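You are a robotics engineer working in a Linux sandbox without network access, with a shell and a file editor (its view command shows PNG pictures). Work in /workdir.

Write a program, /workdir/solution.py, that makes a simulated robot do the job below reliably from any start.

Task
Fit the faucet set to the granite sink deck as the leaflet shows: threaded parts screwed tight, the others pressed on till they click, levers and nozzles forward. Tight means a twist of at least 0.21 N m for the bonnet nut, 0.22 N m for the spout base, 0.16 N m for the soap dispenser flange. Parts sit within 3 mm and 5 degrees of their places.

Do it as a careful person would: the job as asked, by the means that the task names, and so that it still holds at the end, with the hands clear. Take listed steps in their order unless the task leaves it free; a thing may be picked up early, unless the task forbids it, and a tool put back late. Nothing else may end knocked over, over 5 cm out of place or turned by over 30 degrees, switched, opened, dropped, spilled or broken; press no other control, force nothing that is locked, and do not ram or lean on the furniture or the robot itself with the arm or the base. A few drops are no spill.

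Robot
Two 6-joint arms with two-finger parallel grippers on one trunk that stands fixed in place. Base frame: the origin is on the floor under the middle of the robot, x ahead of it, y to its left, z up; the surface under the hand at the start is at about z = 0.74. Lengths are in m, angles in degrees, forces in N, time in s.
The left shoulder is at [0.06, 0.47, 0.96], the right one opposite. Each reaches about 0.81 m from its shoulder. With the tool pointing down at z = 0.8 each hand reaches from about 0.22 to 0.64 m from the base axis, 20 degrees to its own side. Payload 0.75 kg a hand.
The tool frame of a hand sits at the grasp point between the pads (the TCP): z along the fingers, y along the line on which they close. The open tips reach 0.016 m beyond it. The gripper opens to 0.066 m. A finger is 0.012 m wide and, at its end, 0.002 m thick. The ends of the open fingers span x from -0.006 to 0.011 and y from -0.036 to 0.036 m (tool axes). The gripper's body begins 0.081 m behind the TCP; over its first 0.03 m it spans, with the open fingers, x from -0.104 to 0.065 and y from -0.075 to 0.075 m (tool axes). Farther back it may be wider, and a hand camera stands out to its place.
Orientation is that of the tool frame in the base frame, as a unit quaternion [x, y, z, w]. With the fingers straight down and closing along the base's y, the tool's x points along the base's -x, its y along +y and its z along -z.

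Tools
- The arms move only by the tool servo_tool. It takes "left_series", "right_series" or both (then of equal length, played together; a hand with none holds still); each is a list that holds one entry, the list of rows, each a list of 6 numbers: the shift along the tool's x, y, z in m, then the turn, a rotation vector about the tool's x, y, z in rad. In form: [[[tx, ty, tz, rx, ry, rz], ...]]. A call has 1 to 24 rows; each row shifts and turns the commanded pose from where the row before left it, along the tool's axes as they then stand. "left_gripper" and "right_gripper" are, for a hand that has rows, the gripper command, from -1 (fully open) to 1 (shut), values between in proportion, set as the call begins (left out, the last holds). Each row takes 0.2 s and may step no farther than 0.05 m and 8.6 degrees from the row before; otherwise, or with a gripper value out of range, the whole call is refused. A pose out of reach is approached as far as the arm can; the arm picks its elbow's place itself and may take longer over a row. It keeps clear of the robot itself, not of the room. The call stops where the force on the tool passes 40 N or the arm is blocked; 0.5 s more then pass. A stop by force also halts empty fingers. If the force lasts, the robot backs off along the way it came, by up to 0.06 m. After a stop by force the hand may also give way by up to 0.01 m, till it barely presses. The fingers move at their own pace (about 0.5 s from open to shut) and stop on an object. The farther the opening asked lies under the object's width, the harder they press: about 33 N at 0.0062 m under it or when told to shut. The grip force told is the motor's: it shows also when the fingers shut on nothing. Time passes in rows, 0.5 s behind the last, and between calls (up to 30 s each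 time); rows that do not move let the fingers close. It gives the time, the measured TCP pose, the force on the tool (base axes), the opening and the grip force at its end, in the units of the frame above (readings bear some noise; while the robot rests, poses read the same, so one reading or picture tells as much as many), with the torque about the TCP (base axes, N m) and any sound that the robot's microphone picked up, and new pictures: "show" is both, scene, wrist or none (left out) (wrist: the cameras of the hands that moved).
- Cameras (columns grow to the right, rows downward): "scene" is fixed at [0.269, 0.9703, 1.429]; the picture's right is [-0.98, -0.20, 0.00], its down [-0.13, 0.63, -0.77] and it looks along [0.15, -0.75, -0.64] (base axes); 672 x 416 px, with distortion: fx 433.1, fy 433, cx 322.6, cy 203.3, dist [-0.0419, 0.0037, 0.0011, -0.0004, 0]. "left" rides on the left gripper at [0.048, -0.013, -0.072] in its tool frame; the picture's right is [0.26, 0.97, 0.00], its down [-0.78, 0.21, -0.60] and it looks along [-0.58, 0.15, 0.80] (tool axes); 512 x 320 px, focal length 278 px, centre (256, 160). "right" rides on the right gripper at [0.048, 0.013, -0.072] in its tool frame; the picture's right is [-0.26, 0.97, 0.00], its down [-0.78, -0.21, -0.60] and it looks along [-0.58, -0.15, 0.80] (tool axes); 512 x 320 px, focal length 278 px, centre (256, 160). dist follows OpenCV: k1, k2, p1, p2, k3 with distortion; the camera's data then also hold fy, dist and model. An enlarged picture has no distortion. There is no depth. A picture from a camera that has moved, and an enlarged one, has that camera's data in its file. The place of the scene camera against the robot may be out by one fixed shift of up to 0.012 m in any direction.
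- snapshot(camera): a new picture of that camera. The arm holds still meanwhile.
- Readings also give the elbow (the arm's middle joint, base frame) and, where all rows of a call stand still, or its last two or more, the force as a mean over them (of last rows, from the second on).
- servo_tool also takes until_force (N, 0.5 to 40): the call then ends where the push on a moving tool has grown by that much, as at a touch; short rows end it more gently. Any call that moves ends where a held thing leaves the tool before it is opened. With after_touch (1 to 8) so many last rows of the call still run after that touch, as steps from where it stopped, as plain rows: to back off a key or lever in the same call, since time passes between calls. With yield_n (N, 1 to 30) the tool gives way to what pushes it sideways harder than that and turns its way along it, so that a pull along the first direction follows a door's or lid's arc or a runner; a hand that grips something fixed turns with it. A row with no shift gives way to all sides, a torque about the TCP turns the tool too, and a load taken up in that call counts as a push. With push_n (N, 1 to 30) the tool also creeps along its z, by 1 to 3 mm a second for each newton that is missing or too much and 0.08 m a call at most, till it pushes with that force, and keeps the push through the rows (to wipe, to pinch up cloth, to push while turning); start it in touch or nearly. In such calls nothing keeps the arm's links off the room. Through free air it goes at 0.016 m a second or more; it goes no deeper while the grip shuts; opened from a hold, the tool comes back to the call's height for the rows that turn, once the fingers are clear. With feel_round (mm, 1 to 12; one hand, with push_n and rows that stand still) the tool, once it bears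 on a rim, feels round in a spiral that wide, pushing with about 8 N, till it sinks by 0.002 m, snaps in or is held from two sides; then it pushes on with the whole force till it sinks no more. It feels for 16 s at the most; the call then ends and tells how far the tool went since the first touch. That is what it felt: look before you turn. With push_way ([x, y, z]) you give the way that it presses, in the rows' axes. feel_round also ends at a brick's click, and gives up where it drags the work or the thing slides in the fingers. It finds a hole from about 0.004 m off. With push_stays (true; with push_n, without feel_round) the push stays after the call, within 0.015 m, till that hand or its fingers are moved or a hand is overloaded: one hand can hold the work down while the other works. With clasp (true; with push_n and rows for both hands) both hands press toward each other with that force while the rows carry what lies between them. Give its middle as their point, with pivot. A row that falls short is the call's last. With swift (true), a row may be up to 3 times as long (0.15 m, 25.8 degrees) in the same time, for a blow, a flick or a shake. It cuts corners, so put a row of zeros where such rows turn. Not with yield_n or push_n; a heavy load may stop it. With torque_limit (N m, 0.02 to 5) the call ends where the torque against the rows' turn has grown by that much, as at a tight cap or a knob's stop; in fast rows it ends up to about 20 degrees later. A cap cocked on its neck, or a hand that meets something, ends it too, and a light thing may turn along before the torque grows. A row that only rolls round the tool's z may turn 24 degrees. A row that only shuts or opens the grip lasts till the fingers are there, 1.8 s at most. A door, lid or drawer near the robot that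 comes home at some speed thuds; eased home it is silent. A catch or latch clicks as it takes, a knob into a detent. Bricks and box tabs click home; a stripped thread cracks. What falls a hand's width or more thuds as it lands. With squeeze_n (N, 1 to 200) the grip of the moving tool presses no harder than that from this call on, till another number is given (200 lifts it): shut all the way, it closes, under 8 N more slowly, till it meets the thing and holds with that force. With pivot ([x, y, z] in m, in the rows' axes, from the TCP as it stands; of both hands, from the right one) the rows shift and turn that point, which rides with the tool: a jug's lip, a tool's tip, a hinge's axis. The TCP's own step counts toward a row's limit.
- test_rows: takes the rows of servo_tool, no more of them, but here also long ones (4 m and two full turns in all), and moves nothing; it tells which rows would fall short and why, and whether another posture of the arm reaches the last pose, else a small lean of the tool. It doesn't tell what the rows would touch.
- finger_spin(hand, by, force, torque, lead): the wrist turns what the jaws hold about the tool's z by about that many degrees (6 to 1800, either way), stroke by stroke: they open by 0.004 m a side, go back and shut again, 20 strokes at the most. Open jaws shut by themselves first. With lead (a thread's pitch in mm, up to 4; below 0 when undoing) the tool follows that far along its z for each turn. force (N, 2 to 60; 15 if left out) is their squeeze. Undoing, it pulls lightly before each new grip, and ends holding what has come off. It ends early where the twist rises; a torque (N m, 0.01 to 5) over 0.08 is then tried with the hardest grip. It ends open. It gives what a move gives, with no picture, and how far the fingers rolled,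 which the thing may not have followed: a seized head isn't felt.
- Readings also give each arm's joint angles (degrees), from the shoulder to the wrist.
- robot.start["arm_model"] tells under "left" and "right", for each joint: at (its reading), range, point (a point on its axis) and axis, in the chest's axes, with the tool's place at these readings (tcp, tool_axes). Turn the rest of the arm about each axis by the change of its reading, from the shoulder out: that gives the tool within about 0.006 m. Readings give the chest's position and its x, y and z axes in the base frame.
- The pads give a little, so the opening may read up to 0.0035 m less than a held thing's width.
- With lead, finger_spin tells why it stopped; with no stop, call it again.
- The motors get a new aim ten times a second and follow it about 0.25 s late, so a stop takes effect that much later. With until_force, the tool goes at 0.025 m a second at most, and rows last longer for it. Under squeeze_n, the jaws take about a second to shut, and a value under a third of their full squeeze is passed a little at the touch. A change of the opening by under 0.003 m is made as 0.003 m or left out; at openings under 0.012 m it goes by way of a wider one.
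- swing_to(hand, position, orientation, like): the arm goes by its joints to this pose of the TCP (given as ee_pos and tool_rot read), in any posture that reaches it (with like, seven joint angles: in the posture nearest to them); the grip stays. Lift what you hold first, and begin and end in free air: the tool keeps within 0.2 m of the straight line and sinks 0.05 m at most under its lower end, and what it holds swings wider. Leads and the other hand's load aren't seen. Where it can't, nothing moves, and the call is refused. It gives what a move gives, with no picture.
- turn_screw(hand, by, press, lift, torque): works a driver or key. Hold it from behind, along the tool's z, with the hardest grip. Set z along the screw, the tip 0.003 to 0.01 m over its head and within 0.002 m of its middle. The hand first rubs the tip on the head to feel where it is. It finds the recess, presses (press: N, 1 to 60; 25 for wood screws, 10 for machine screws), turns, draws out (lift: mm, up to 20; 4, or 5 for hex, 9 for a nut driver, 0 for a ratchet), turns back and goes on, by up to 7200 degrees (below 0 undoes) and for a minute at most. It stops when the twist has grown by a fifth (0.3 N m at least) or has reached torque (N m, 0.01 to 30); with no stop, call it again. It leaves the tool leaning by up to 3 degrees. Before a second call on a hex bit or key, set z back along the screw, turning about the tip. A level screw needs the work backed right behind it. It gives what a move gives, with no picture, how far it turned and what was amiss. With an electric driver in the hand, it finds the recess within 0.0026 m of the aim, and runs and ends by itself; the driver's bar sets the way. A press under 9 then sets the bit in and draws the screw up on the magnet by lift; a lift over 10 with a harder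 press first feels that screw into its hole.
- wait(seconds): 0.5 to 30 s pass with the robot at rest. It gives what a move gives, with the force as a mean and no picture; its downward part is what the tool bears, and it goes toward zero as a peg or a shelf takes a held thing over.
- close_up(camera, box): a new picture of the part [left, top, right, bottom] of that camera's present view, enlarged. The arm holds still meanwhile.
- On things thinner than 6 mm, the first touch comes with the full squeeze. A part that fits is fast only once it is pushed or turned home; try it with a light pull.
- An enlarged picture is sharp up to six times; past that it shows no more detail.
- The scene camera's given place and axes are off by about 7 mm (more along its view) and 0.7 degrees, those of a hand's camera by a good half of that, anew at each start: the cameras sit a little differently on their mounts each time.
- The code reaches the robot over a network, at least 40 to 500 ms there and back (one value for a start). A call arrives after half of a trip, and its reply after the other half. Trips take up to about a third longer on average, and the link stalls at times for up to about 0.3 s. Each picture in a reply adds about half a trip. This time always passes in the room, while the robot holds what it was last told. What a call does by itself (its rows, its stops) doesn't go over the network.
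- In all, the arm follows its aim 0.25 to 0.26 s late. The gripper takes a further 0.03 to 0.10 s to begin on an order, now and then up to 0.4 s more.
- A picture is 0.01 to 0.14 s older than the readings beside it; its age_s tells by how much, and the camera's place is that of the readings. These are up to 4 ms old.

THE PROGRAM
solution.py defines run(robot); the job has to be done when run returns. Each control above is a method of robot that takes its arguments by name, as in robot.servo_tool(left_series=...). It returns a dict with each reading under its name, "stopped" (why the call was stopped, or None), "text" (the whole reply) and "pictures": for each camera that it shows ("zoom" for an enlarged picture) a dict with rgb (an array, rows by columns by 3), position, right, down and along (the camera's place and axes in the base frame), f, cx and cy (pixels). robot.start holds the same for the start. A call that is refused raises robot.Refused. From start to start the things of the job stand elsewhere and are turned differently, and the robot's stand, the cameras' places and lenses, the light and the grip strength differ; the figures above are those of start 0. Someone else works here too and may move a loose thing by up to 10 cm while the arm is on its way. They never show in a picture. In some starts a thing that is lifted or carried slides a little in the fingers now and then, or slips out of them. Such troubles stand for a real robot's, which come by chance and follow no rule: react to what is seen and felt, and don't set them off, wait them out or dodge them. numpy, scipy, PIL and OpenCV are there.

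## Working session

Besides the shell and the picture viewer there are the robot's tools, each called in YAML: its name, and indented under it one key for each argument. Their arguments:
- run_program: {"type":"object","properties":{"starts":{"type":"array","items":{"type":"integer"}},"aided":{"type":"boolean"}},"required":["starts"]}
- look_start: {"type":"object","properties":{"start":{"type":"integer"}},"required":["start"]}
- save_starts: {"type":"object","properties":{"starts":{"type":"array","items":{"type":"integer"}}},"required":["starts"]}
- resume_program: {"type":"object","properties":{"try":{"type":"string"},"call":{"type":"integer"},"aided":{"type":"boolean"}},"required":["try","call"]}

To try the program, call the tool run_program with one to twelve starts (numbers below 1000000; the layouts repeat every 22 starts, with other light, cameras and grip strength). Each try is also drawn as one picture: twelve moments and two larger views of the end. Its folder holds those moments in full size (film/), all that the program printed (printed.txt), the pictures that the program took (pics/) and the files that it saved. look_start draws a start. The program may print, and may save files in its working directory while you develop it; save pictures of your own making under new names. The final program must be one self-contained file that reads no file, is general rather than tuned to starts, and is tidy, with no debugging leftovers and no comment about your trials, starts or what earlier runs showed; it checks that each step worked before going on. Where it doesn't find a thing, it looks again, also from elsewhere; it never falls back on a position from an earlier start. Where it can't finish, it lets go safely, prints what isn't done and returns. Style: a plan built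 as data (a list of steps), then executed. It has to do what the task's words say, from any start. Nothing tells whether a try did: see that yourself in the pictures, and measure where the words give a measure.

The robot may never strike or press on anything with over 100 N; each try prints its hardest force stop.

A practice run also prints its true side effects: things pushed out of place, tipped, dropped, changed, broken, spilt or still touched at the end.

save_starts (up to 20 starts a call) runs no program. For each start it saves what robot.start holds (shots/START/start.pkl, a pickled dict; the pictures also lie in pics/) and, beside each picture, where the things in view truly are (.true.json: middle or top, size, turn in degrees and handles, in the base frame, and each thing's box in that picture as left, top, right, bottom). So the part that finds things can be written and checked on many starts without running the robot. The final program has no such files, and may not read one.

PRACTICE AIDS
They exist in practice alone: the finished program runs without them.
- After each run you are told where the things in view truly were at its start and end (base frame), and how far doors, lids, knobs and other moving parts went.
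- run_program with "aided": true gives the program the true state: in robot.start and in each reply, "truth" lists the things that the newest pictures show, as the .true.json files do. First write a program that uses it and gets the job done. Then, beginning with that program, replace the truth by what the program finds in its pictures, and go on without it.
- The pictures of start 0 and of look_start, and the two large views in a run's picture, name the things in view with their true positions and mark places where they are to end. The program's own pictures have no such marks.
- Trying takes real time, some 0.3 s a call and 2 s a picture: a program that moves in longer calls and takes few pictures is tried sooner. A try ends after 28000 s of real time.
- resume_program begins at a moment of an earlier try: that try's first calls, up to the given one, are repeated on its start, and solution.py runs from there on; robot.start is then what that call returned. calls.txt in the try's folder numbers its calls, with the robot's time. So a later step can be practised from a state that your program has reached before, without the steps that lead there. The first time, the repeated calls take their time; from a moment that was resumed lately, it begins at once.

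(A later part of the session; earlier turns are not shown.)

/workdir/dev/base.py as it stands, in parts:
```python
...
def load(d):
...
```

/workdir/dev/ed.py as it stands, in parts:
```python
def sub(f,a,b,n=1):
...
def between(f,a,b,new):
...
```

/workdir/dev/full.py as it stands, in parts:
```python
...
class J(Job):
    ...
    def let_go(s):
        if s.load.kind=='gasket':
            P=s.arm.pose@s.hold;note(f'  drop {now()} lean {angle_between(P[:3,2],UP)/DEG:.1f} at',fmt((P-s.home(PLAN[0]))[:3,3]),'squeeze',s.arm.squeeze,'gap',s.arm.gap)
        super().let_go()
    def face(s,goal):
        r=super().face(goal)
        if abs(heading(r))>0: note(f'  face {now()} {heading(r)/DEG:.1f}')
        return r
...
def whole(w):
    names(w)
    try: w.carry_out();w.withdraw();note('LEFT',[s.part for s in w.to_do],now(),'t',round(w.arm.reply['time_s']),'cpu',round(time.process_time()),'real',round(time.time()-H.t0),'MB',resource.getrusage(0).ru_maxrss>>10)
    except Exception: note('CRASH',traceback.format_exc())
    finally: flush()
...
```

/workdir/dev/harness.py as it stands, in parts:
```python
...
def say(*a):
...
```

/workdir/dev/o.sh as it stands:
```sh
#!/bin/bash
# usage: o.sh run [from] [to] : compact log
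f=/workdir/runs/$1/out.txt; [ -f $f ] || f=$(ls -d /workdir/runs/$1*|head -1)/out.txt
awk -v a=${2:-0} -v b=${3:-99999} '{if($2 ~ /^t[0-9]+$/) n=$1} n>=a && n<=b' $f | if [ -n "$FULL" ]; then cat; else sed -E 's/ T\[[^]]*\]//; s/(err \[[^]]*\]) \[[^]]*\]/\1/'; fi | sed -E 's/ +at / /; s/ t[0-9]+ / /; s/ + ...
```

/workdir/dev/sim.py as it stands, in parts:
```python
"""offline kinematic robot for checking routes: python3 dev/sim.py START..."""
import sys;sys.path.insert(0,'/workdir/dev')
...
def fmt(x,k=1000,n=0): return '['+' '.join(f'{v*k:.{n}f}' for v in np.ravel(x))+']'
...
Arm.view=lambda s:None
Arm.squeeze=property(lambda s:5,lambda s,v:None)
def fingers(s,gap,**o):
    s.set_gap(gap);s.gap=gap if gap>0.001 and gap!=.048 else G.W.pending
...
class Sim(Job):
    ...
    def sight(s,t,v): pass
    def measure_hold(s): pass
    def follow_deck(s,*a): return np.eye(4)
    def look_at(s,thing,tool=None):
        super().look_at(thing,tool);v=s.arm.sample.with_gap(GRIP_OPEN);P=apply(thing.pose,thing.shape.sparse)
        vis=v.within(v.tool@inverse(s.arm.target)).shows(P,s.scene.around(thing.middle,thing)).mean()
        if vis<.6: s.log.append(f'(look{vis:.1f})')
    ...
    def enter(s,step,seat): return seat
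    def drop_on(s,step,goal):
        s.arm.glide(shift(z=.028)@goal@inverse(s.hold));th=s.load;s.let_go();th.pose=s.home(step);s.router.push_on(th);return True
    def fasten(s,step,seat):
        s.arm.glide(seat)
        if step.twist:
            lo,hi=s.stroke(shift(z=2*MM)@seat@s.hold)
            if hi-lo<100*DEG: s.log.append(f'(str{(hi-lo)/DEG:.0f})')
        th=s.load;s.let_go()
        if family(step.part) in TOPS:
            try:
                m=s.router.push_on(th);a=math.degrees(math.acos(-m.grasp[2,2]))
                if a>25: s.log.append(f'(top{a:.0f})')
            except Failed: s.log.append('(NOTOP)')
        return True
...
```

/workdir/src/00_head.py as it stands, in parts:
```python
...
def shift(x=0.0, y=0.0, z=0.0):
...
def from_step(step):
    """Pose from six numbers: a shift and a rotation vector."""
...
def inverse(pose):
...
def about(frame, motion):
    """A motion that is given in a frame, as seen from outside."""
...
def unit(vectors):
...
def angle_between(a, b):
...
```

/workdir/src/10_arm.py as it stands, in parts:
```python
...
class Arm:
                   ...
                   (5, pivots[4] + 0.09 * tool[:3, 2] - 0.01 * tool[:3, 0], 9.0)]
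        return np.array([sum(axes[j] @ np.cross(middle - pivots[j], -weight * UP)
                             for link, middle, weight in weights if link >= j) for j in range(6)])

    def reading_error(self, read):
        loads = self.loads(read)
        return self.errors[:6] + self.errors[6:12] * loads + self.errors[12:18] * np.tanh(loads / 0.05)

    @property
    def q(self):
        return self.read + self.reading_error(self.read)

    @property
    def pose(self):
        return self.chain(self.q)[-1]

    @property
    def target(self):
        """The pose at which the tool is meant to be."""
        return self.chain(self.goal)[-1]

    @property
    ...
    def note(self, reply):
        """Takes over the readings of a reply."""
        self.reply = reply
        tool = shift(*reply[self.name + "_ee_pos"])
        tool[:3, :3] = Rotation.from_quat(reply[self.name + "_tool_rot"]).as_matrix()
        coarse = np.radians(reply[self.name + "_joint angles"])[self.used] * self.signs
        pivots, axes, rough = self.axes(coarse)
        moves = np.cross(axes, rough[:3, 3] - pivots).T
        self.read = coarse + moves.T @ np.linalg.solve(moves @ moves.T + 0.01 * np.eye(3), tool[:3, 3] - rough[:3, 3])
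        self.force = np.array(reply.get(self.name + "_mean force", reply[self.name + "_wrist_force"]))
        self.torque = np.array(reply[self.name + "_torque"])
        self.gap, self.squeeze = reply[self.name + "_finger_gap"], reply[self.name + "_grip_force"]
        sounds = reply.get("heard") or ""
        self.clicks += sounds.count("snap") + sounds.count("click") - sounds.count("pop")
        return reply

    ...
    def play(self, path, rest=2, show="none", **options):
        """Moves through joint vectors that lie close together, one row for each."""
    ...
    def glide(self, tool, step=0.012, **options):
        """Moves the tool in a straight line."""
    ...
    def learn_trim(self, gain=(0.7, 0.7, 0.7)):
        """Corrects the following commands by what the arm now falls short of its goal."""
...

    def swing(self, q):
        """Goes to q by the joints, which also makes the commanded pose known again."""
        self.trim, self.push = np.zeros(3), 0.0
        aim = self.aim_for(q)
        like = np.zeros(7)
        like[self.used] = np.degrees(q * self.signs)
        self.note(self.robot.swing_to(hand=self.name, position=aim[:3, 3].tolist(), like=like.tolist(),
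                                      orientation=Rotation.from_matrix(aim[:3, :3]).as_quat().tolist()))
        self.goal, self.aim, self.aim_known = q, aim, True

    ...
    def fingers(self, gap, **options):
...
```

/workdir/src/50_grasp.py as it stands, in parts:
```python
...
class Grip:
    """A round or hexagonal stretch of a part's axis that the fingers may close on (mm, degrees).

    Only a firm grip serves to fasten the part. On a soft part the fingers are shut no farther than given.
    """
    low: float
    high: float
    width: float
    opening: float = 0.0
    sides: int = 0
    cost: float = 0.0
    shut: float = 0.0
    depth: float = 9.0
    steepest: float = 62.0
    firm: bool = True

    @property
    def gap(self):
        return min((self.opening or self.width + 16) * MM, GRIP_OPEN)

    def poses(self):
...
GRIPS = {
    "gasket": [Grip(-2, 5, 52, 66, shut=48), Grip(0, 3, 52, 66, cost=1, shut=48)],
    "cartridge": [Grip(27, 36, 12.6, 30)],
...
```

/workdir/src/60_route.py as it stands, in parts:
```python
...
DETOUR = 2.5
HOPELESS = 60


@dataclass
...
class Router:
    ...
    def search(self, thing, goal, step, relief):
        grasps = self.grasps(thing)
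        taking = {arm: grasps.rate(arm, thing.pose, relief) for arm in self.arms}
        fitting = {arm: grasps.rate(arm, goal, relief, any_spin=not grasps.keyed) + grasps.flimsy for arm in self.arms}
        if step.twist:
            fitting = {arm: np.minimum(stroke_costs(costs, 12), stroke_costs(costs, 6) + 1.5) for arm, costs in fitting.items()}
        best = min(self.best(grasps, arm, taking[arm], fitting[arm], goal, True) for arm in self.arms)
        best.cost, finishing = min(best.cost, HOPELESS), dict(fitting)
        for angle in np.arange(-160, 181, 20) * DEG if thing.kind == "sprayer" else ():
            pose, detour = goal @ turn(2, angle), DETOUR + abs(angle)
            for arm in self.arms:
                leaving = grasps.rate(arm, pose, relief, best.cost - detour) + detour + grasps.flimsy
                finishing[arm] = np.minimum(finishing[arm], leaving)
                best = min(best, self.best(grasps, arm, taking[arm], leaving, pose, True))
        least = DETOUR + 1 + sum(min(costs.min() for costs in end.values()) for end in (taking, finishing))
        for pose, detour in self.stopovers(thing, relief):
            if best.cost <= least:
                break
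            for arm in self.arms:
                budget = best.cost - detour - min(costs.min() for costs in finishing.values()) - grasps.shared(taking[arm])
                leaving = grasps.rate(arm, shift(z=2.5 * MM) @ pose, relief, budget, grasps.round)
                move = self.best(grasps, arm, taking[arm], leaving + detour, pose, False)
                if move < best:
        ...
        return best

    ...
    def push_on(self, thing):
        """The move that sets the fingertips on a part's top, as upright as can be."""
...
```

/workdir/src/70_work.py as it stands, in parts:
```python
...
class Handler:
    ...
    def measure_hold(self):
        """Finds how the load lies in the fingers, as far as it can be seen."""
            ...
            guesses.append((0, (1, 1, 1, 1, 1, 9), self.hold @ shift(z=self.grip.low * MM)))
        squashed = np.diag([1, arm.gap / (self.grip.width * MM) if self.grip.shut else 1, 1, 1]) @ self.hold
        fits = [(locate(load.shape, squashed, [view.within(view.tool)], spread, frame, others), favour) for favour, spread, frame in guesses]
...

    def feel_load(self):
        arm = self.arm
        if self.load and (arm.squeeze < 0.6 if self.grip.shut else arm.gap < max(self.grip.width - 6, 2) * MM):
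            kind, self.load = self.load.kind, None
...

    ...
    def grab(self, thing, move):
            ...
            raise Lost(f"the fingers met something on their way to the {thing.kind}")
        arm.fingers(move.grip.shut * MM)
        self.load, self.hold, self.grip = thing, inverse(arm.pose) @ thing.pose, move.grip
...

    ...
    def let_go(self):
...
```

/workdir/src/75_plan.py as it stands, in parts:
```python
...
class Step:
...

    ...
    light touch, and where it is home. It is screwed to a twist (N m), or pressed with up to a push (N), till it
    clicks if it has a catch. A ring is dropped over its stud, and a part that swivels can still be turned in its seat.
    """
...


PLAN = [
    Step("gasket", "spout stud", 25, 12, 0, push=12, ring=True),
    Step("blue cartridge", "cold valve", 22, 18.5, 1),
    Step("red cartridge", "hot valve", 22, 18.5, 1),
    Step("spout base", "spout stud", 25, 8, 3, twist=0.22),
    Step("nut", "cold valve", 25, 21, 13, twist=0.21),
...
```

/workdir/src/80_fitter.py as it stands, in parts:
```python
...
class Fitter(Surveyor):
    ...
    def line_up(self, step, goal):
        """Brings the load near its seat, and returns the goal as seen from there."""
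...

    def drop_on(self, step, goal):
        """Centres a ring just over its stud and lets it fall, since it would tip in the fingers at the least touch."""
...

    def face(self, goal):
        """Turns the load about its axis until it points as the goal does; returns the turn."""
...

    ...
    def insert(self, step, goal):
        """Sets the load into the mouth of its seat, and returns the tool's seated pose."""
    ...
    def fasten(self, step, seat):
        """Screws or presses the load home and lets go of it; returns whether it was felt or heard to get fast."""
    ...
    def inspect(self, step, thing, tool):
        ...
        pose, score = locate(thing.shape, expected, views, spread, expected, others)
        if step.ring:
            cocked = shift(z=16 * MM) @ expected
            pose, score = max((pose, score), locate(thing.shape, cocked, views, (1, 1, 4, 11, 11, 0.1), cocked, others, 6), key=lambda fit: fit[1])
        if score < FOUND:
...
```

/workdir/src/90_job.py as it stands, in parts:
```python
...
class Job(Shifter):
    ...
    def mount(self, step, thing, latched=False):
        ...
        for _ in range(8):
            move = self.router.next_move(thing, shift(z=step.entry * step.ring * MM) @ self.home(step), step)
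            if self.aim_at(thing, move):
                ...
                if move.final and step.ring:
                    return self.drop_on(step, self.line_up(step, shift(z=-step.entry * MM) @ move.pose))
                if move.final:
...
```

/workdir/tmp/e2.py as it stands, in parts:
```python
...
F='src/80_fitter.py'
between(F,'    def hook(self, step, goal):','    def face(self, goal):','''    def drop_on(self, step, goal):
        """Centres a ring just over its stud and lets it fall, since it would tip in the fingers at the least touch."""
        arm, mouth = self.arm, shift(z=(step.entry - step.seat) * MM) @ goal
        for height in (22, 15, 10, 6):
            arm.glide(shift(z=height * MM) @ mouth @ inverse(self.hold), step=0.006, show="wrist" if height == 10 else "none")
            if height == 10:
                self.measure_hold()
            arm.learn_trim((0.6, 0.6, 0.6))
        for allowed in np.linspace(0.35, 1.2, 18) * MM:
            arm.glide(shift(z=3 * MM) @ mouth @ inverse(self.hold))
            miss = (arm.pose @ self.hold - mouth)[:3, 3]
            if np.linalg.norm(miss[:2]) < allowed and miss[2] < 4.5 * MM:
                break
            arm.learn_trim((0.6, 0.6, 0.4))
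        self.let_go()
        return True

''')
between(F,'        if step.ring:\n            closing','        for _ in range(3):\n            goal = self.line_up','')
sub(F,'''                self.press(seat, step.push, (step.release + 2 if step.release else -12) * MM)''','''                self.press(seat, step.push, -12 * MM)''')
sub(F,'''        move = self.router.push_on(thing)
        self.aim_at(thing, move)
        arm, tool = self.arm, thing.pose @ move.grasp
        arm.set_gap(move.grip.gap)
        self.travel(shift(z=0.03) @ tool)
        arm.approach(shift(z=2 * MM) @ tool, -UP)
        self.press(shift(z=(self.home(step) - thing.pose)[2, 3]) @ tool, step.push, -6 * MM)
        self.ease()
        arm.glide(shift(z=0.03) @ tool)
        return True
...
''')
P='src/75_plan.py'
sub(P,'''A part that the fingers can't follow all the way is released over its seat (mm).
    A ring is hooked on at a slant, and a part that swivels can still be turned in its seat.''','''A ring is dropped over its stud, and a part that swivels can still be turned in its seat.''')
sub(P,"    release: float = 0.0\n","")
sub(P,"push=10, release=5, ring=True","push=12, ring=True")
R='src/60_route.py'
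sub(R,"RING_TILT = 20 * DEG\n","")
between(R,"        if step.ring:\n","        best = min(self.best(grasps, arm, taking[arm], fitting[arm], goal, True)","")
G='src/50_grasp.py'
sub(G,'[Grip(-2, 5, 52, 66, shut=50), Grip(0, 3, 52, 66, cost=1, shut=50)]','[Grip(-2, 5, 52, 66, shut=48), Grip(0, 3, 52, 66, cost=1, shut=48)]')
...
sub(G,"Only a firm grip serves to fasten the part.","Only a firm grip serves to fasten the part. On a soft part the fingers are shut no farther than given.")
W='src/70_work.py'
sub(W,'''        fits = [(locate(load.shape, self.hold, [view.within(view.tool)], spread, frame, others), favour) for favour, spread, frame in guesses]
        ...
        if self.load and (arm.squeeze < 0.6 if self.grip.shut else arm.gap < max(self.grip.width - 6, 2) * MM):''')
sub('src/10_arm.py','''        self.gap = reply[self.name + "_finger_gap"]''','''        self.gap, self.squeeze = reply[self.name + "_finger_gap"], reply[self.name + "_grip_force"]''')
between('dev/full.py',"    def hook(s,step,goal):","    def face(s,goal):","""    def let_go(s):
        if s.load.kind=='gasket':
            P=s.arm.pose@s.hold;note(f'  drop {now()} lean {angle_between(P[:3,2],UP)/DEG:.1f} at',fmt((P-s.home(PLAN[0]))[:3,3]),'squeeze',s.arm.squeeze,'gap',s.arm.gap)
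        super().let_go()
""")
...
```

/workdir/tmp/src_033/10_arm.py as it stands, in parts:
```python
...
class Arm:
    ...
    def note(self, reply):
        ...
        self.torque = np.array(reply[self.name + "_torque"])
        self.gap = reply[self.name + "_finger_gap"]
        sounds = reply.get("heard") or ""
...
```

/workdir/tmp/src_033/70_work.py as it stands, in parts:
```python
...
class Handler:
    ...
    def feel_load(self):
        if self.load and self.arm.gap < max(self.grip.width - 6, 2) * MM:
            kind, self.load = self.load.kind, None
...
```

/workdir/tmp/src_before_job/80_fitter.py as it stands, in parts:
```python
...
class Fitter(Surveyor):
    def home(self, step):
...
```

```bash
cd /workdir; for n in 3 7 16 14 0 5; do echo "== $n"; grep -v -e STEP -e LEFT runs/036_start$n/steps.txt; done; W=150 dev/o.sh 036_start14 13 34 | grep -v 'gasket 1.2'; python3 - <<'EOF'
from PIL import Image
import numpy as np
a=[np.array(Image.open(f'runs/036_start{n}/sheet00.jpg'))[:486] for n in (14,0,5)]
Image.fromarray(np.vstack(a)).save('tmp/a.png')
EOF
```

```text
== 3
  grab #9 l cost 7 grip gasket 0/9.0 tilt 50 at [451 -168 789]
  drop #28 lean 0.8 at [-0.3 -0.2 27.9] squeeze 2.0 gap 0.047
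  TROUBLE #32 TypeError('locate_() takes from 4 to 6 positional arguments but 7 were given') < fit finish check check inspect
CRASH Traceback (most recent call last):
  File "/workdir/dev/full.py", line 67, in whole
         ~~~~~~~~~~~^^
  File "/workdir/src/90_job.py", line 88, in carry_out
    self.fit(step)
    ~~~~~~~~^^^^^^
  File "/workdir/dev/full.py", line 26, in fit
    try: super().fit(step)
         ~~~~~~~~~~~^^^^^^
  File "/workdir/src/90_job.py", line 62, in fit
    self.finish(step, thing, not self.in_line(step, thing) and self.mount(step, thing))
    ~~~~~~~~~~~^^^^^^^^^^^^^^^^^^^^^^^^^^^^^^^^^^^^^^^^^^^^^^^^^^^^^^^^^^^^^^^^^^^^^^^^
  File "/workdir/src/90_job.py", line 44, in finish
    height, turned = self.check(step, thing)
                     ~~~~~~~~~~^^^^^^^^^^^^^
  File "/workdir/dev/full.py", line 60, in check
    r=super().check(step,thing);P=thing.middle
  File "/workdir/src/80_fitter.py", line 264, in check
    self.inspect(step, thing, self.arm.target)
    ~~~~~~~~~~~~^^^^^^^^^^^^^^^^^^^^^^^^^^^^^^
  File "/workdir/src/80_fitter.py", line 256, in inspect
    pose, score = max((pose, score), locate(thing.shape, cocked, views, (1, 1, 4, 11, 11, 0.1), cocked, others, 6), key=lambda fit: fit[1])
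                                     ~~~~~~^^^^^^^^^^^^^^^^^^^^^^^^^^^^^^^^^^^^^^^^^^^^^^^^^^^^^^^^^^^^^^^^^^^^^^^
TypeError: locate_() takes from 4 to 6 positional arguments but 7 were given

== 7
  grab #7 r cost 2 grip gasket -2/9.0 tilt 35 at [419 -377 787]
  drop #31 lean 0.3 at [0.4 -0.1 26.1] squeeze 5.1 gap 0.0468
  TROUBLE #35 TypeError('locate_() takes from 4 to 6 positional arguments but 7 were given') < fit finish check check inspect
CRASH Traceback (most recent call last):
  File "/workdir/dev/full.py", line 67, in whole
         ~~~~~~~~~~~^^
  File "/workdir/src/90_job.py", line 88, in carry_out
    self.fit(step)
    ~~~~~~~~^^^^^^
  File "/workdir/dev/full.py", line 26, in fit
    try: super().fit(step)
         ~~~~~~~~~~~^^^^^^
  File "/workdir/src/90_job.py", line 62, in fit
    self.finish(step, thing, not self.in_line(step, thing) and self.mount(step, thing))
    ~~~~~~~~~~~^^^^^^^^^^^^^^^^^^^^^^^^^^^^^^^^^^^^^^^^^^^^^^^^^^^^^^^^^^^^^^^^^^^^^^^^
  File "/workdir/src/90_job.py", line 44, in finish
    height, turned = self.check(step, thing)
                     ~~~~~~~~~~^^^^^^^^^^^^^
  File "/workdir/dev/full.py", line 60, in check
    r=super().check(step,thing);P=thing.middle
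  File "/workdir/src/80_fitter.py", line 264, in check
    self.inspect(step, thing, self.arm.target)
    ~~~~~~~~~~~~^^^^^^^^^^^^^^^^^^^^^^^^^^^^^^
  File "/workdir/src/80_fitter.py", line 256, in inspect
    pose, score = max((pose, score), locate(thing.shape, cocked, views, (1, 1, 4, 11, 11, 0.1), cocked, others, 6), key=lambda fit: fit[1])
                                     ~~~~~~^^^^^^^^^^^^^^^^^^^^^^^^^^^^^^^^^^^^^^^^^^^^^^^^^^^^^^^^^^^^^^^^^^^^^^^
TypeError: locate_() takes from 4 to 6 positional arguments but 7 were given

== 16
  grab #7 r cost 2 grip gasket -2/9.0 tilt 35 at [374 -328 789]
  drop #24 lean 0.0 at [-0.1 -0.1 28.0] squeeze 2.2 gap 0.049
  TROUBLE #28 TypeError('locate_() takes from 4 to 6 positional arguments but 7 were given') < fit finish check check inspect
CRASH Traceback (most recent call last):
  File "/workdir/dev/full.py", line 67, in whole
         ~~~~~~~~~~~^^
  File "/workdir/src/90_job.py", line 88, in carry_out
    self.fit(step)
    ~~~~~~~~^^^^^^
  File "/workdir/dev/full.py", line 26, in fit
    try: super().fit(step)
         ~~~~~~~~~~~^^^^^^
  File "/workdir/src/90_job.py", line 62, in fit
    self.finish(step, thing, not self.in_line(step, thing) and self.mount(step, thing))
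    ~~~~~~~~~~~^^^^^^^^^^^^^^^^^^^^^^^^^^^^^^^^^^^^^^^^^^^^^^^^^^^^^^^^^^^^^^^^^^^^^^^^
  File "/workdir/src/90_job.py", line 44, in finish
    height, turned = self.check(step, thing)
                     ~~~~~~~~~~^^^^^^^^^^^^^
  File "/workdir/dev/full.py", line 60, in check
    r=super().check(step,thing);P=thing.middle
  File "/workdir/src/80_fitter.py", line 264, in check
    self.inspect(step, thing, self.arm.target)
    ~~~~~~~~~~~~^^^^^^^^^^^^^^^^^^^^^^^^^^^^^^
  File "/workdir/src/80_fitter.py", line 256, in inspect
    pose, score = max((pose, score), locate(thing.shape, cocked, views, (1, 1, 4, 11, 11, 0.1), cocked, others, 6), key=lambda fit: fit[1])
                                     ~~~~~~^^^^^^^^^^^^^^^^^^^^^^^^^^^^^^^^^^^^^^^^^^^^^^^^^^^^^^^^^^^^^^^^^^^^^^^
TypeError: locate_() takes from 4 to 6 positional arguments but 7 were given

== 14
  grab #9 r cost 3 grip gasket -2/9.0 tilt 50 at [377 -326 785]
  drop #32 lean 0.4 at [0.0 0.1 25.5] squeeze 3.0 gap 0.049
  TROUBLE #36 TypeError('locate_() takes from 4 to 6 positional arguments but 7 were given') < fit finish check check inspect
CRASH Traceback (most recent call last):
  File "/workdir/dev/full.py", line 67, in whole
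         ~~~~~~~~~~~^^
  File "/workdir/src/90_job.py", line 88, in carry_out
    self.fit(step)
    ~~~~~~~~^^^^^^
  File "/workdir/dev/full.py", line 26, in fit
    try: super().fit(step)
         ~~~~~~~~~~~^^^^^^
  File "/workdir/src/90_job.py", line 62, in fit
    self.finish(step, thing, not self.in_line(step, thing) and self.mount(step, thing))
    ~~~~~~~~~~~^^^^^^^^^^^^^^^^^^^^^^^^^^^^^^^^^^^^^^^^^^^^^^^^^^^^^^^^^^^^^^^^^^^^^^^^
  File "/workdir/src/90_job.py", line 44, in finish
    height, turned = self.check(step, thing)
                     ~~~~~~~~~~^^^^^^^^^^^^^
  File "/workdir/dev/full.py", line 60, in check
    r=super().check(step,thing);P=thing.middle
  File "/workdir/src/80_fitter.py", line 264, in check
    self.inspect(step, thing, self.arm.target)
    ~~~~~~~~~~~~^^^^^^^^^^^^^^^^^^^^^^^^^^^^^^
  File "/workdir/src/80_fitter.py", line 256, in inspect
    pose, score = max((pose, score), locate(thing.shape, cocked, views, (1, 1, 4, 11, 11, 0.1), cocked, others, 6), key=lambda fit: fit[1])
                                     ~~~~~~^^^^^^^^^^^^^^^^^^^^^^^^^^^^^^^^^^^^^^^^^^^^^^^^^^^^^^^^^^^^^^^^^^^^^^^
TypeError: locate_() takes from 4 to 6 positional arguments but 7 were given

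== 0
  grab #9 l cost 2 grip gasket -2/9.0 tilt 45 at [381 -172 789]
  drop #29 lean 0.2 at [0.3 -0.1 28.0] squeeze 0.9 gap 0.0484
  TROUBLE #33 TypeError('locate_() takes from 4 to 6 positional arguments but 7 were given') < fit finish check check inspect
CRASH Traceback (most recent call last):
  File "/workdir/dev/full.py", line 67, in whole
         ~~~~~~~~~~~^^
  File "/workdir/src/90_job.py", line 88, in carry_out
    self.fit(step)
    ~~~~~~~~^^^^^^
  File "/workdir/dev/full.py", line 26, in fit
    try: super().fit(step)
         ~~~~~~~~~~~^^^^^^
  File "/workdir/src/90_job.py", line 62, in fit
    self.finish(step, thing, not self.in_line(step, thing) and self.mount(step, thing))
    ~~~~~~~~~~~^^^^^^^^^^^^^^^^^^^^^^^^^^^^^^^^^^^^^^^^^^^^^^^^^^^^^^^^^^^^^^^^^^^^^^^^
  File "/workdir/src/90_job.py", line 44, in finish
    height, turned = self.check(step, thing)
                     ~~~~~~~~~~^^^^^^^^^^^^^
  File "/workdir/dev/full.py", line 60, in check
    r=super().check(step,thing);P=thing.middle
  File "/workdir/src/80_fitter.py", line 264, in check
    self.inspect(step, thing, self.arm.target)
    ~~~~~~~~~~~~^^^^^^^^^^^^^^^^^^^^^^^^^^^^^^
  File "/workdir/src/80_fitter.py", line 256, in inspect
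    pose, score = max((pose, score), locate(thing.shape, cocked, views, (1, 1, 4, 11, 11, 0.1), cocked, others, 6), key=lambda fit: fit[1])
                                     ~~~~~~^^^^^^^^^^^^^^^^^^^^^^^^^^^^^^^^^^^^^^^^^^^^^^^^^^^^^^^^^^^^^^^^^^^^^^^
TypeError: locate_() takes from 4 to 6 positional arguments but 7 were given

== 5
  grab #7 r cost 2 grip gasket -2/9.0 tilt 35 at [342 -377 790]
  drop #25 lean 0.3 at [0.0 0.1 27.8] squeeze 3.3 gap 0.0479
  TROUBLE #29 TypeError('locate_() takes from 4 to 6 positional arguments but 7 were given') < fit finish check check inspect
CRASH Traceback (most recent call last):
  File "/workdir/dev/full.py", line 67, in whole
         ~~~~~~~~~~~^^
  File "/workdir/src/90_job.py", line 88, in carry_out
    self.fit(step)
    ~~~~~~~~^^^^^^
  File "/workdir/dev/full.py", line 26, in fit
    try: super().fit(step)
         ~~~~~~~~~~~^^^^^^
  File "/workdir/src/90_job.py", line 62, in fit
    self.finish(step, thing, not self.in_line(step, thing) and self.mount(step, thing))
    ~~~~~~~~~~~^^^^^^^^^^^^^^^^^^^^^^^^^^^^^^^^^^^^^^^^^^^^^^^^^^^^^^^^^^^^^^^^^^^^^^^^
  File "/workdir/src/90_job.py", line 44, in finish
    height, turned = self.check(step, thing)
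                     ~~~~~~~~~~^^^^^^^^^^^^^
  File "/workdir/dev/full.py", line 60, in check
    r=super().check(step,thing);P=thing.middle
  File "/workdir/src/80_fitter.py", line 264, in check
    self.inspect(step, thing, self.arm.target)
    ~~~~~~~~~~~~^^^^^^^^^^^^^^^^^^^^^^^^^^^^^^
  File "/workdir/src/80_fitter.py", line 256, in inspect
    pose, score = max((pose, score), locate(thing.shape, cocked, views, (1, 1, 4, 11, 11, 0.1), cocked, others, 6), key=lambda fit: fit[1])
                                     ~~~~~~^^^^^^^^^^^^^^^^^^^^^^^^^^^^^^^^^^^^^^^^^^^^^^^^^^^^^^^^^^^^^^^^^^^^^^^
TypeError: locate_() takes from 4 to 6 positional arguments but 7 were given

13 r n4 [370.8 -327.5 798.8] err [-0.2 -1.5 1.0] F[-4 -2 5] gap 66.1
14 r n2 [372.0 -327.5 798.8] err [1.0 -1.5 1.0] F[-3 -3 6] gap 49.0
15 r n9 [370.3 -327.9 846.1] err [-0.7 -1.8 0.3] F[1 2 -6] gap 49.0
   fit gasket 3.5 score 0.63 moved [-0.6 -0.5 -0.1] turned [-0.2 -0.1 0.3] -> [8.1 -0.5 14.1]
17 r n9 [439.2 -100.8 866.1] err [-0.8 -1.9 3.2] F[-5 -4 2] gap 49.0
19 r n12 [523.3 83.3 870.4] err [-1.8 2.7 5.1] F[2 2 2] gap 49.0
   fit gasket 3.5 score 0.78 moved [0.1 0.2 0.6] turned [-0.0 0.0 -0.1] -> [8.3 -0.3 14.7]
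   fit deck+ 2 score 0.37 moved [0.1 -1.0 0.4] turned [0.2 -0.0 -0.2] -> [0.3 3.8 -0.1]
22 r n3 [522.0 81.5 868.1] err [-3.0 2.3 -0.2] F[10 14 -3] gap 49.0
23 r n4 [523.3 78.9 862.7] err [-1.8 -0.4 1.5] F[1 2 3] gap 49.0
24 r n3 [523.7 78.4 855.0] err [-1.3 -0.9 -1.3] F[-2 -2 2] gap 49.0
   fit gasket 3.5 score 0.79 moved [-0.4 0.5 0.2] turned [-0.1 -0.1 -0.2] -> [7.9 0.2 14.9]
26 r n3 [524.0 77.9 850.3] err [-0.9 -0.8 -1.8] F[-4 -6 2] gap 49.0
27 r n3 [525.9 77.4 846.7] err [1.0 -1.3 -2.4] F[-9 -12 2] gap 49.0
28 r n3 [526.4 78.5 847.8] err [1.5 -0.2 -1.3] F[-9 -13 2] gap 49.0
29 r n3 [526.4 78.5 847.8] err [1.5 -0.2 -1.3] F[-5 -8 2] gap 49.0
30 r n3 [526.4 78.4 847.6] err [1.5 -0.3 -1.5] F[1 1 1] gap 49.0
31 r n3 [525.7 78.7 847.0] err [0.8 0.0 -2.0] F[0 -1 1] gap 49.0
32 r n3 [525.0 78.9 846.6] err [0.1 0.2 -2.4] F[0 0 0] gap 49.0
  drop #32 lean 0.4 [0.0 0.1 25.5] squeeze 3.0 gap 0.049
33 r n2 [524.6 77.9 845.6] err [-0.4 -0.8 -3.5] F[-5 -8 1] gap 66.1
34 r n6 [508.9 71.2 870.6] err [0.8 1.7 5.5] F[10 14 -3] gap 66.1
```

View /workdir/tmp/a.png

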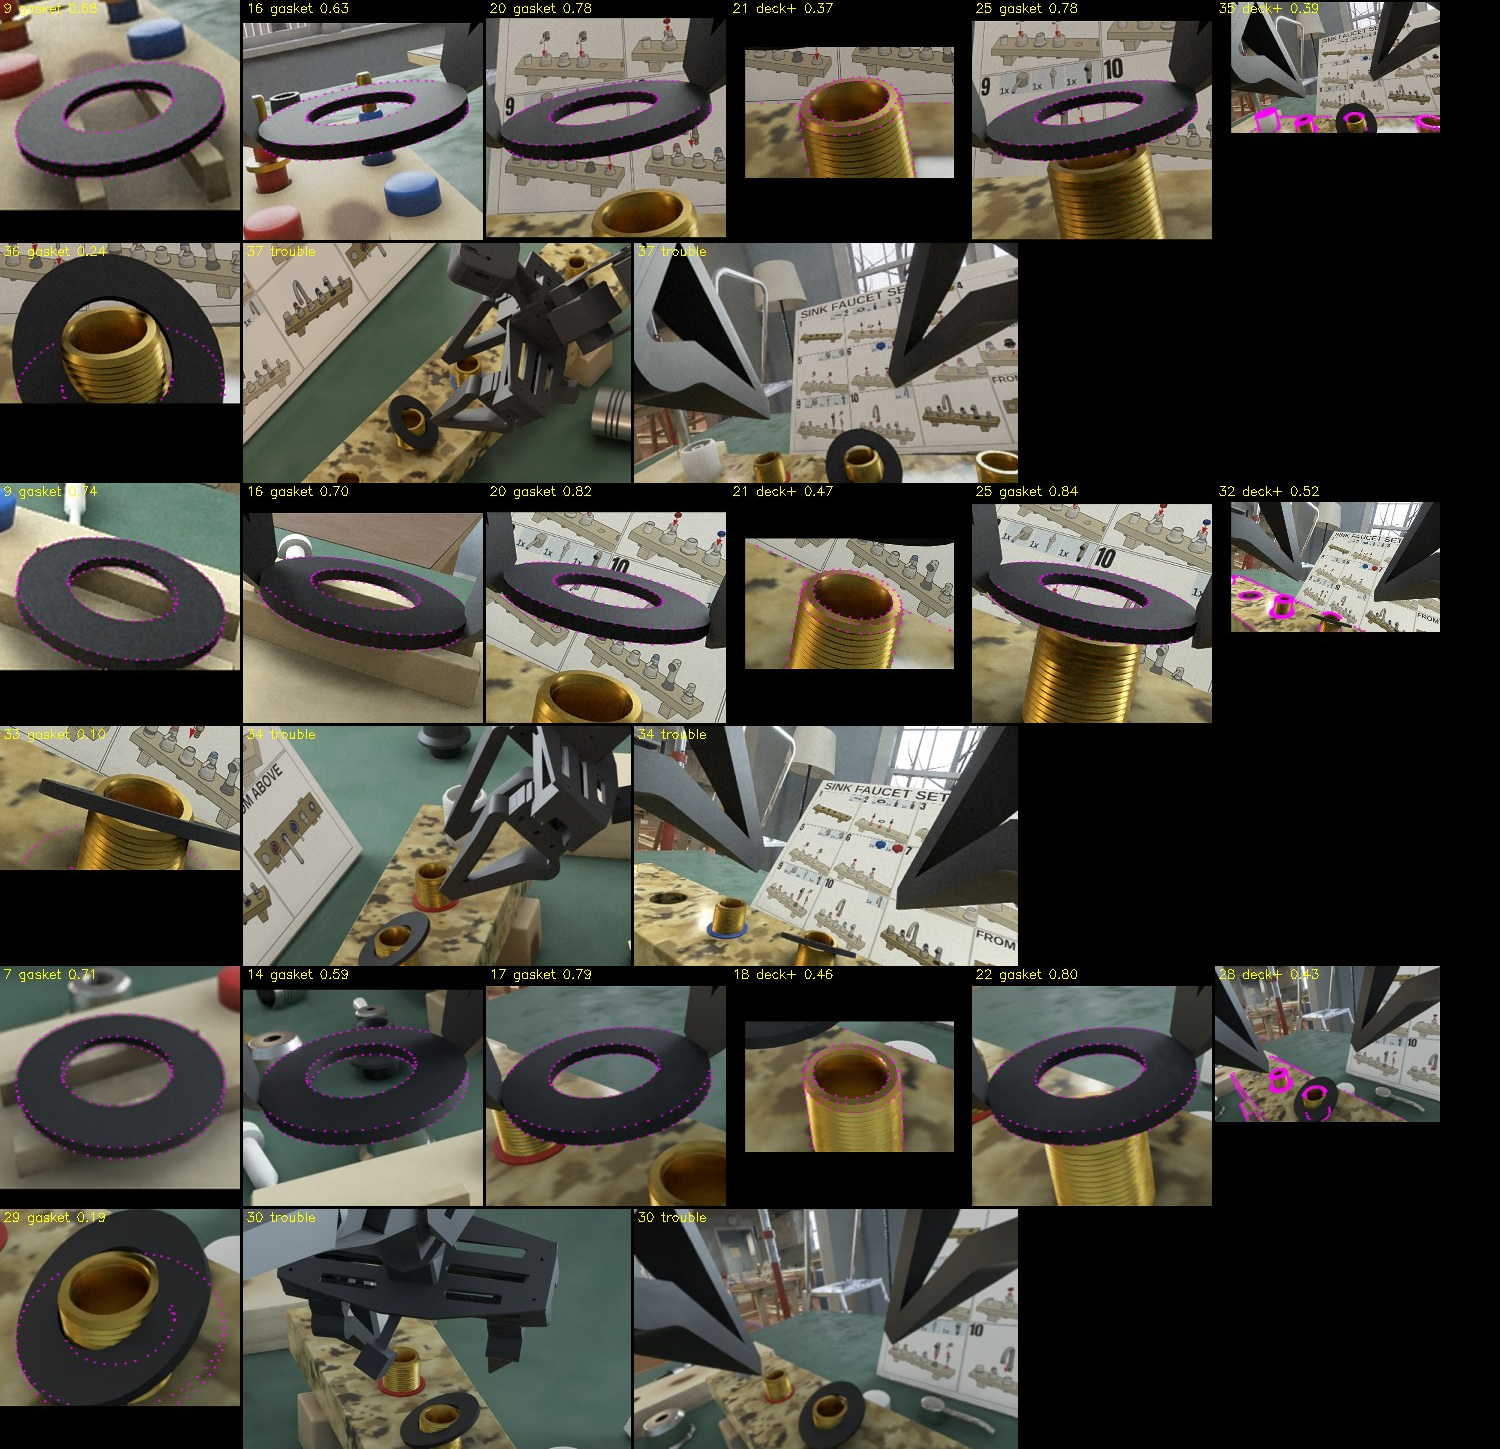

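```bash
cd /workdir; cat > tmp/e3.py <<'EOF'
import sys;sys.path.insert(0,'dev')
from ed import *
F='src/80_fitter.py'
between(F,'    def drop_on(self, step, goal):','    def face(self, goal):','''    def hook(self, step, goal):
        """Hooks a slanting ring on its stud by the low side, rolls it level about that, and lets it fall.

        A ring tips in the fingers at the least touch, so it would jam if it were lowered straight.
        """
        arm, closing = self.arm, (goal @ inverse(self.hold))[:3, 1]
        goal = self.line_up(step, about(goal, from_step(np.r_[0, 0, 0, -RING_TILT * closing @ goal[:3, :3]])) @ goal)
        ahead, steepest = -unit(goal[:3, 2] * [1, 1, 0]), 0.0
        tool = shift(*((step.entry - step.seat) * UP - 4 * ahead) * MM) @ goal @ inverse(self.hold)
        for height in (24, 16, 10):
            arm.glide(shift(z=height * MM) @ tool, step=0.006)
            arm.learn_trim((0.6, 0.6, 0.6))
        arm.glide(shift(z=6 * MM) @ tool)
        for height in (5.5, 2.5, 0):
            arm.creep(shift(z=height * MM) @ tool)
        for _ in range(13):
            self.measure_hold()
            slant = math.asin(-(arm.pose @ self.hold)[:3, 2] @ ahead)
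            if slant < 7 * DEG or arm.cut_short:
                break
            steepest = max(steepest, slant)
            tool = shift(*(-1.4 * UP if slant < steepest - 2.5 * DEG else 1.2 * ahead - 0.5 * UP) * MM) @ tool
            arm.creep(tool)
        ring = self.load
        self.let_go()
        ring.pose = self.home(step)
        return True

''')
sub(F,"cocked, others, 6), key","cocked, others, tries=6), key")
A='src/10_arm.py'
sub(A,'''    def swing(self, q):''','''    def creep(self, tool):
        """Edges the tool to a place close by. Only the trim changes, so that no joint jumps as it turns back."""
        for _ in range(8):
            miss = (tool - self.pose)[:3, 3]
            if np.linalg.norm(miss) < 0.55 * MM or self.cut_short:
                break
            self.trim = self.trim + 0.7 * miss
            self.play([self.goal], rest=1)

    def swing(self, q):''')
sub(A,'''        self.gap, self.squeeze = reply[self.name + "_finger_gap"], reply[self.name + "_grip_force"]''','''        self.gap = reply[self.name + "_finger_gap"]''')
J='src/90_job.py'
sub(J,'shift(z=step.entry * step.ring * MM) @ self.home(step), step)','shift(z=step.entry * step.ring * MM) @ self.home(step), step)')
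sub(J,"return self.drop_on(step, self.line_up(step, shift(z=-step.entry * MM) @ move.pose))","return self.hook(step, shift(z=-step.entry * MM) @ move.pose)")
sub('src/75_plan.py',"A ring is dropped over its stud","A ring is hooked on at a slant")
R='src/60_route.py'
sub(R,"HOPELESS = 60\n","HOPELESS = 60\nRING_TILT = 20 * DEG\n")
sub(R,"        best = min(self.best(grasps, arm, taking[arm], fitting[arm], goal, True)","""        if step.ring:
            fitting = {arm: np.roll(costs, -round(RING_TILT / (5 * DEG)), 2) for arm, costs in fitting.items()}
        best = min(self.best(grasps, arm, taking[arm], fitting[arm], goal, True)""")
G='src/50_grasp.py'
sub(G,'[Grip(-2, 5, 52, 66, shut=48), Grip(0, 3, 52, 66, cost=1, shut=48)]','[Grip(-2, 5, 52, 66, squeeze=2.5), Grip(0, 3, 52, 66, cost=1, squeeze=2.5)]')
sub(G,"    shut: float = 0.0\n","    squeeze: float = 200.0\n")
sub(G,"On a soft part the fingers are shut no farther than given.","A soft part is held with a light squeeze (N).")
sub(G,'''    @property
    def gap(self):''','''    @property
    def soft(self):
        return self.squeeze < 10

    @property
    def gap(self):''')
W='src/70_work.py'
sub(W,"if self.grip.shut else 1, 1, 1])","if self.grip.soft else 1, 1, 1])")
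sub(W,'''        arm = self.arm
        if self.load and (arm.squeeze < 0.6 if self.grip.shut else arm.gap < max(self.grip.width - 6, 2) * MM):''','''        if self.load and self.arm.gap < max(self.grip.width - 6, 2) * MM:''')
sub(W,"arm.fingers(move.grip.shut * MM)","arm.fingers(0, squeeze_n=move.grip.squeeze)")
sub('dev/full.py',",'squeeze',s.arm.squeeze,",",")
sub('dev/full.py',"    def face(s,goal):","""    def measure_hold(s):
        super().measure_hold()
        if s.load.kind=='gasket':
            P=s.arm.pose@s.hold;say(f'   ring lean {angle_between(P[:3,2],UP)/DEG:.1f} at',fmt((P-s.home(PLAN[0]))[:3,3]),'hold',fmt(s.hold[:3,3]),'gap',s.arm.gap,s.arm.reply[s.arm.name+'_grip_force'])
    def face(s,goal):""")
sub('dev/full.py',"note('CRASH',traceback.format_exc())","note('CRASH',traceback.format_exc()[-330:])")
S='dev/sim.py'
between(S,"    def drop_on(s,step,goal):","    def fasten(s,step,seat):","""    def hook(s,step,goal):
        closing=(goal@inverse(s.hold))[:3,1];goal=s.line_up(step,about(goal,from_step(np.r_[0,0,0,-RING_TILT*closing@goal[:3,:3]]))@goal)
        s.arm.glide(shift(z=.02)@goal@inverse(s.hold));th=s.load;s.let_go();th.pose=s.home(step);s.router.push_on(th);return True
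""")
sub(S,"\nArm.squeeze=property(lambda s:5,lambda s,v:None)","")
EOF
python3 tmp/e3.py; cat tmp/simC.txt | tail -n +12
```

```text
== 7 spout base: r4 (str35) 1s; nut: l2 (str85) 1s; cold lever: r1 (top25) 3s; hot lever: l2 (top30) 4s; blue button: r1 (top25) 1s; red button: r4 (top30) 1s; pump: r6 12s; sprayer: l15> r11 r1 42s; spout: l7 (vis0.0) 10s; 466 calls 92 s

== 8 red cartridge: r3> l0 5s; nut: l2 (str75) 1s; cold lever: r2 (top30) 4s; blue button: r2 (top30) 1s; red button: r4> l1 2s; cover: r8> l5 10s; pump: r8> r4 (vis0.4) (look0.6) 9s; pump head: <fit mount next_move cheapest> !!!! there is no way to bring the pump head 4s; sprayer: l17> r10 r1 35s; 484 calls 94 s

== 9 gasket: r8> l4 5s; red cartridge: r4> l1 2s; spout base: l1 (str95) 1s; nut: r6 (str45) 1s; cold lever: l3 (top40) 3s; blue button: r3 (top40) 1s; red button: r4> l1 2s; cap: r4> l1 3s; cover: r7> l1 14s; holder: r2 (top30) 2s; pump: r8> r4 (vis0.0) (look0.6) 8s; sprayer: l13> r10 r17 r15 r13 r10 r9 r6 36s; spout: l8 (GLIDE) 7s; 580 calls 99 s

== 10 gasket: r8> l4 4s; red cartridge: r3> l0 2s; nut: l2 (str75) 1s; cold lever: r4> l1 (top30) 4s; blue button: r3 (top30) 1s; red button: r4> l1 2s; holder: r2 (top30) 2s; pump: r12> r4 (vis0.4) (look0.6) 11s; pump head: l4> r1 5s; sprayer: l14> r10 r4 34s; spout: l3 (GLIDE) 6s; 538 calls 89 s

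== 11 gasket: r8> l4 4s; 
```

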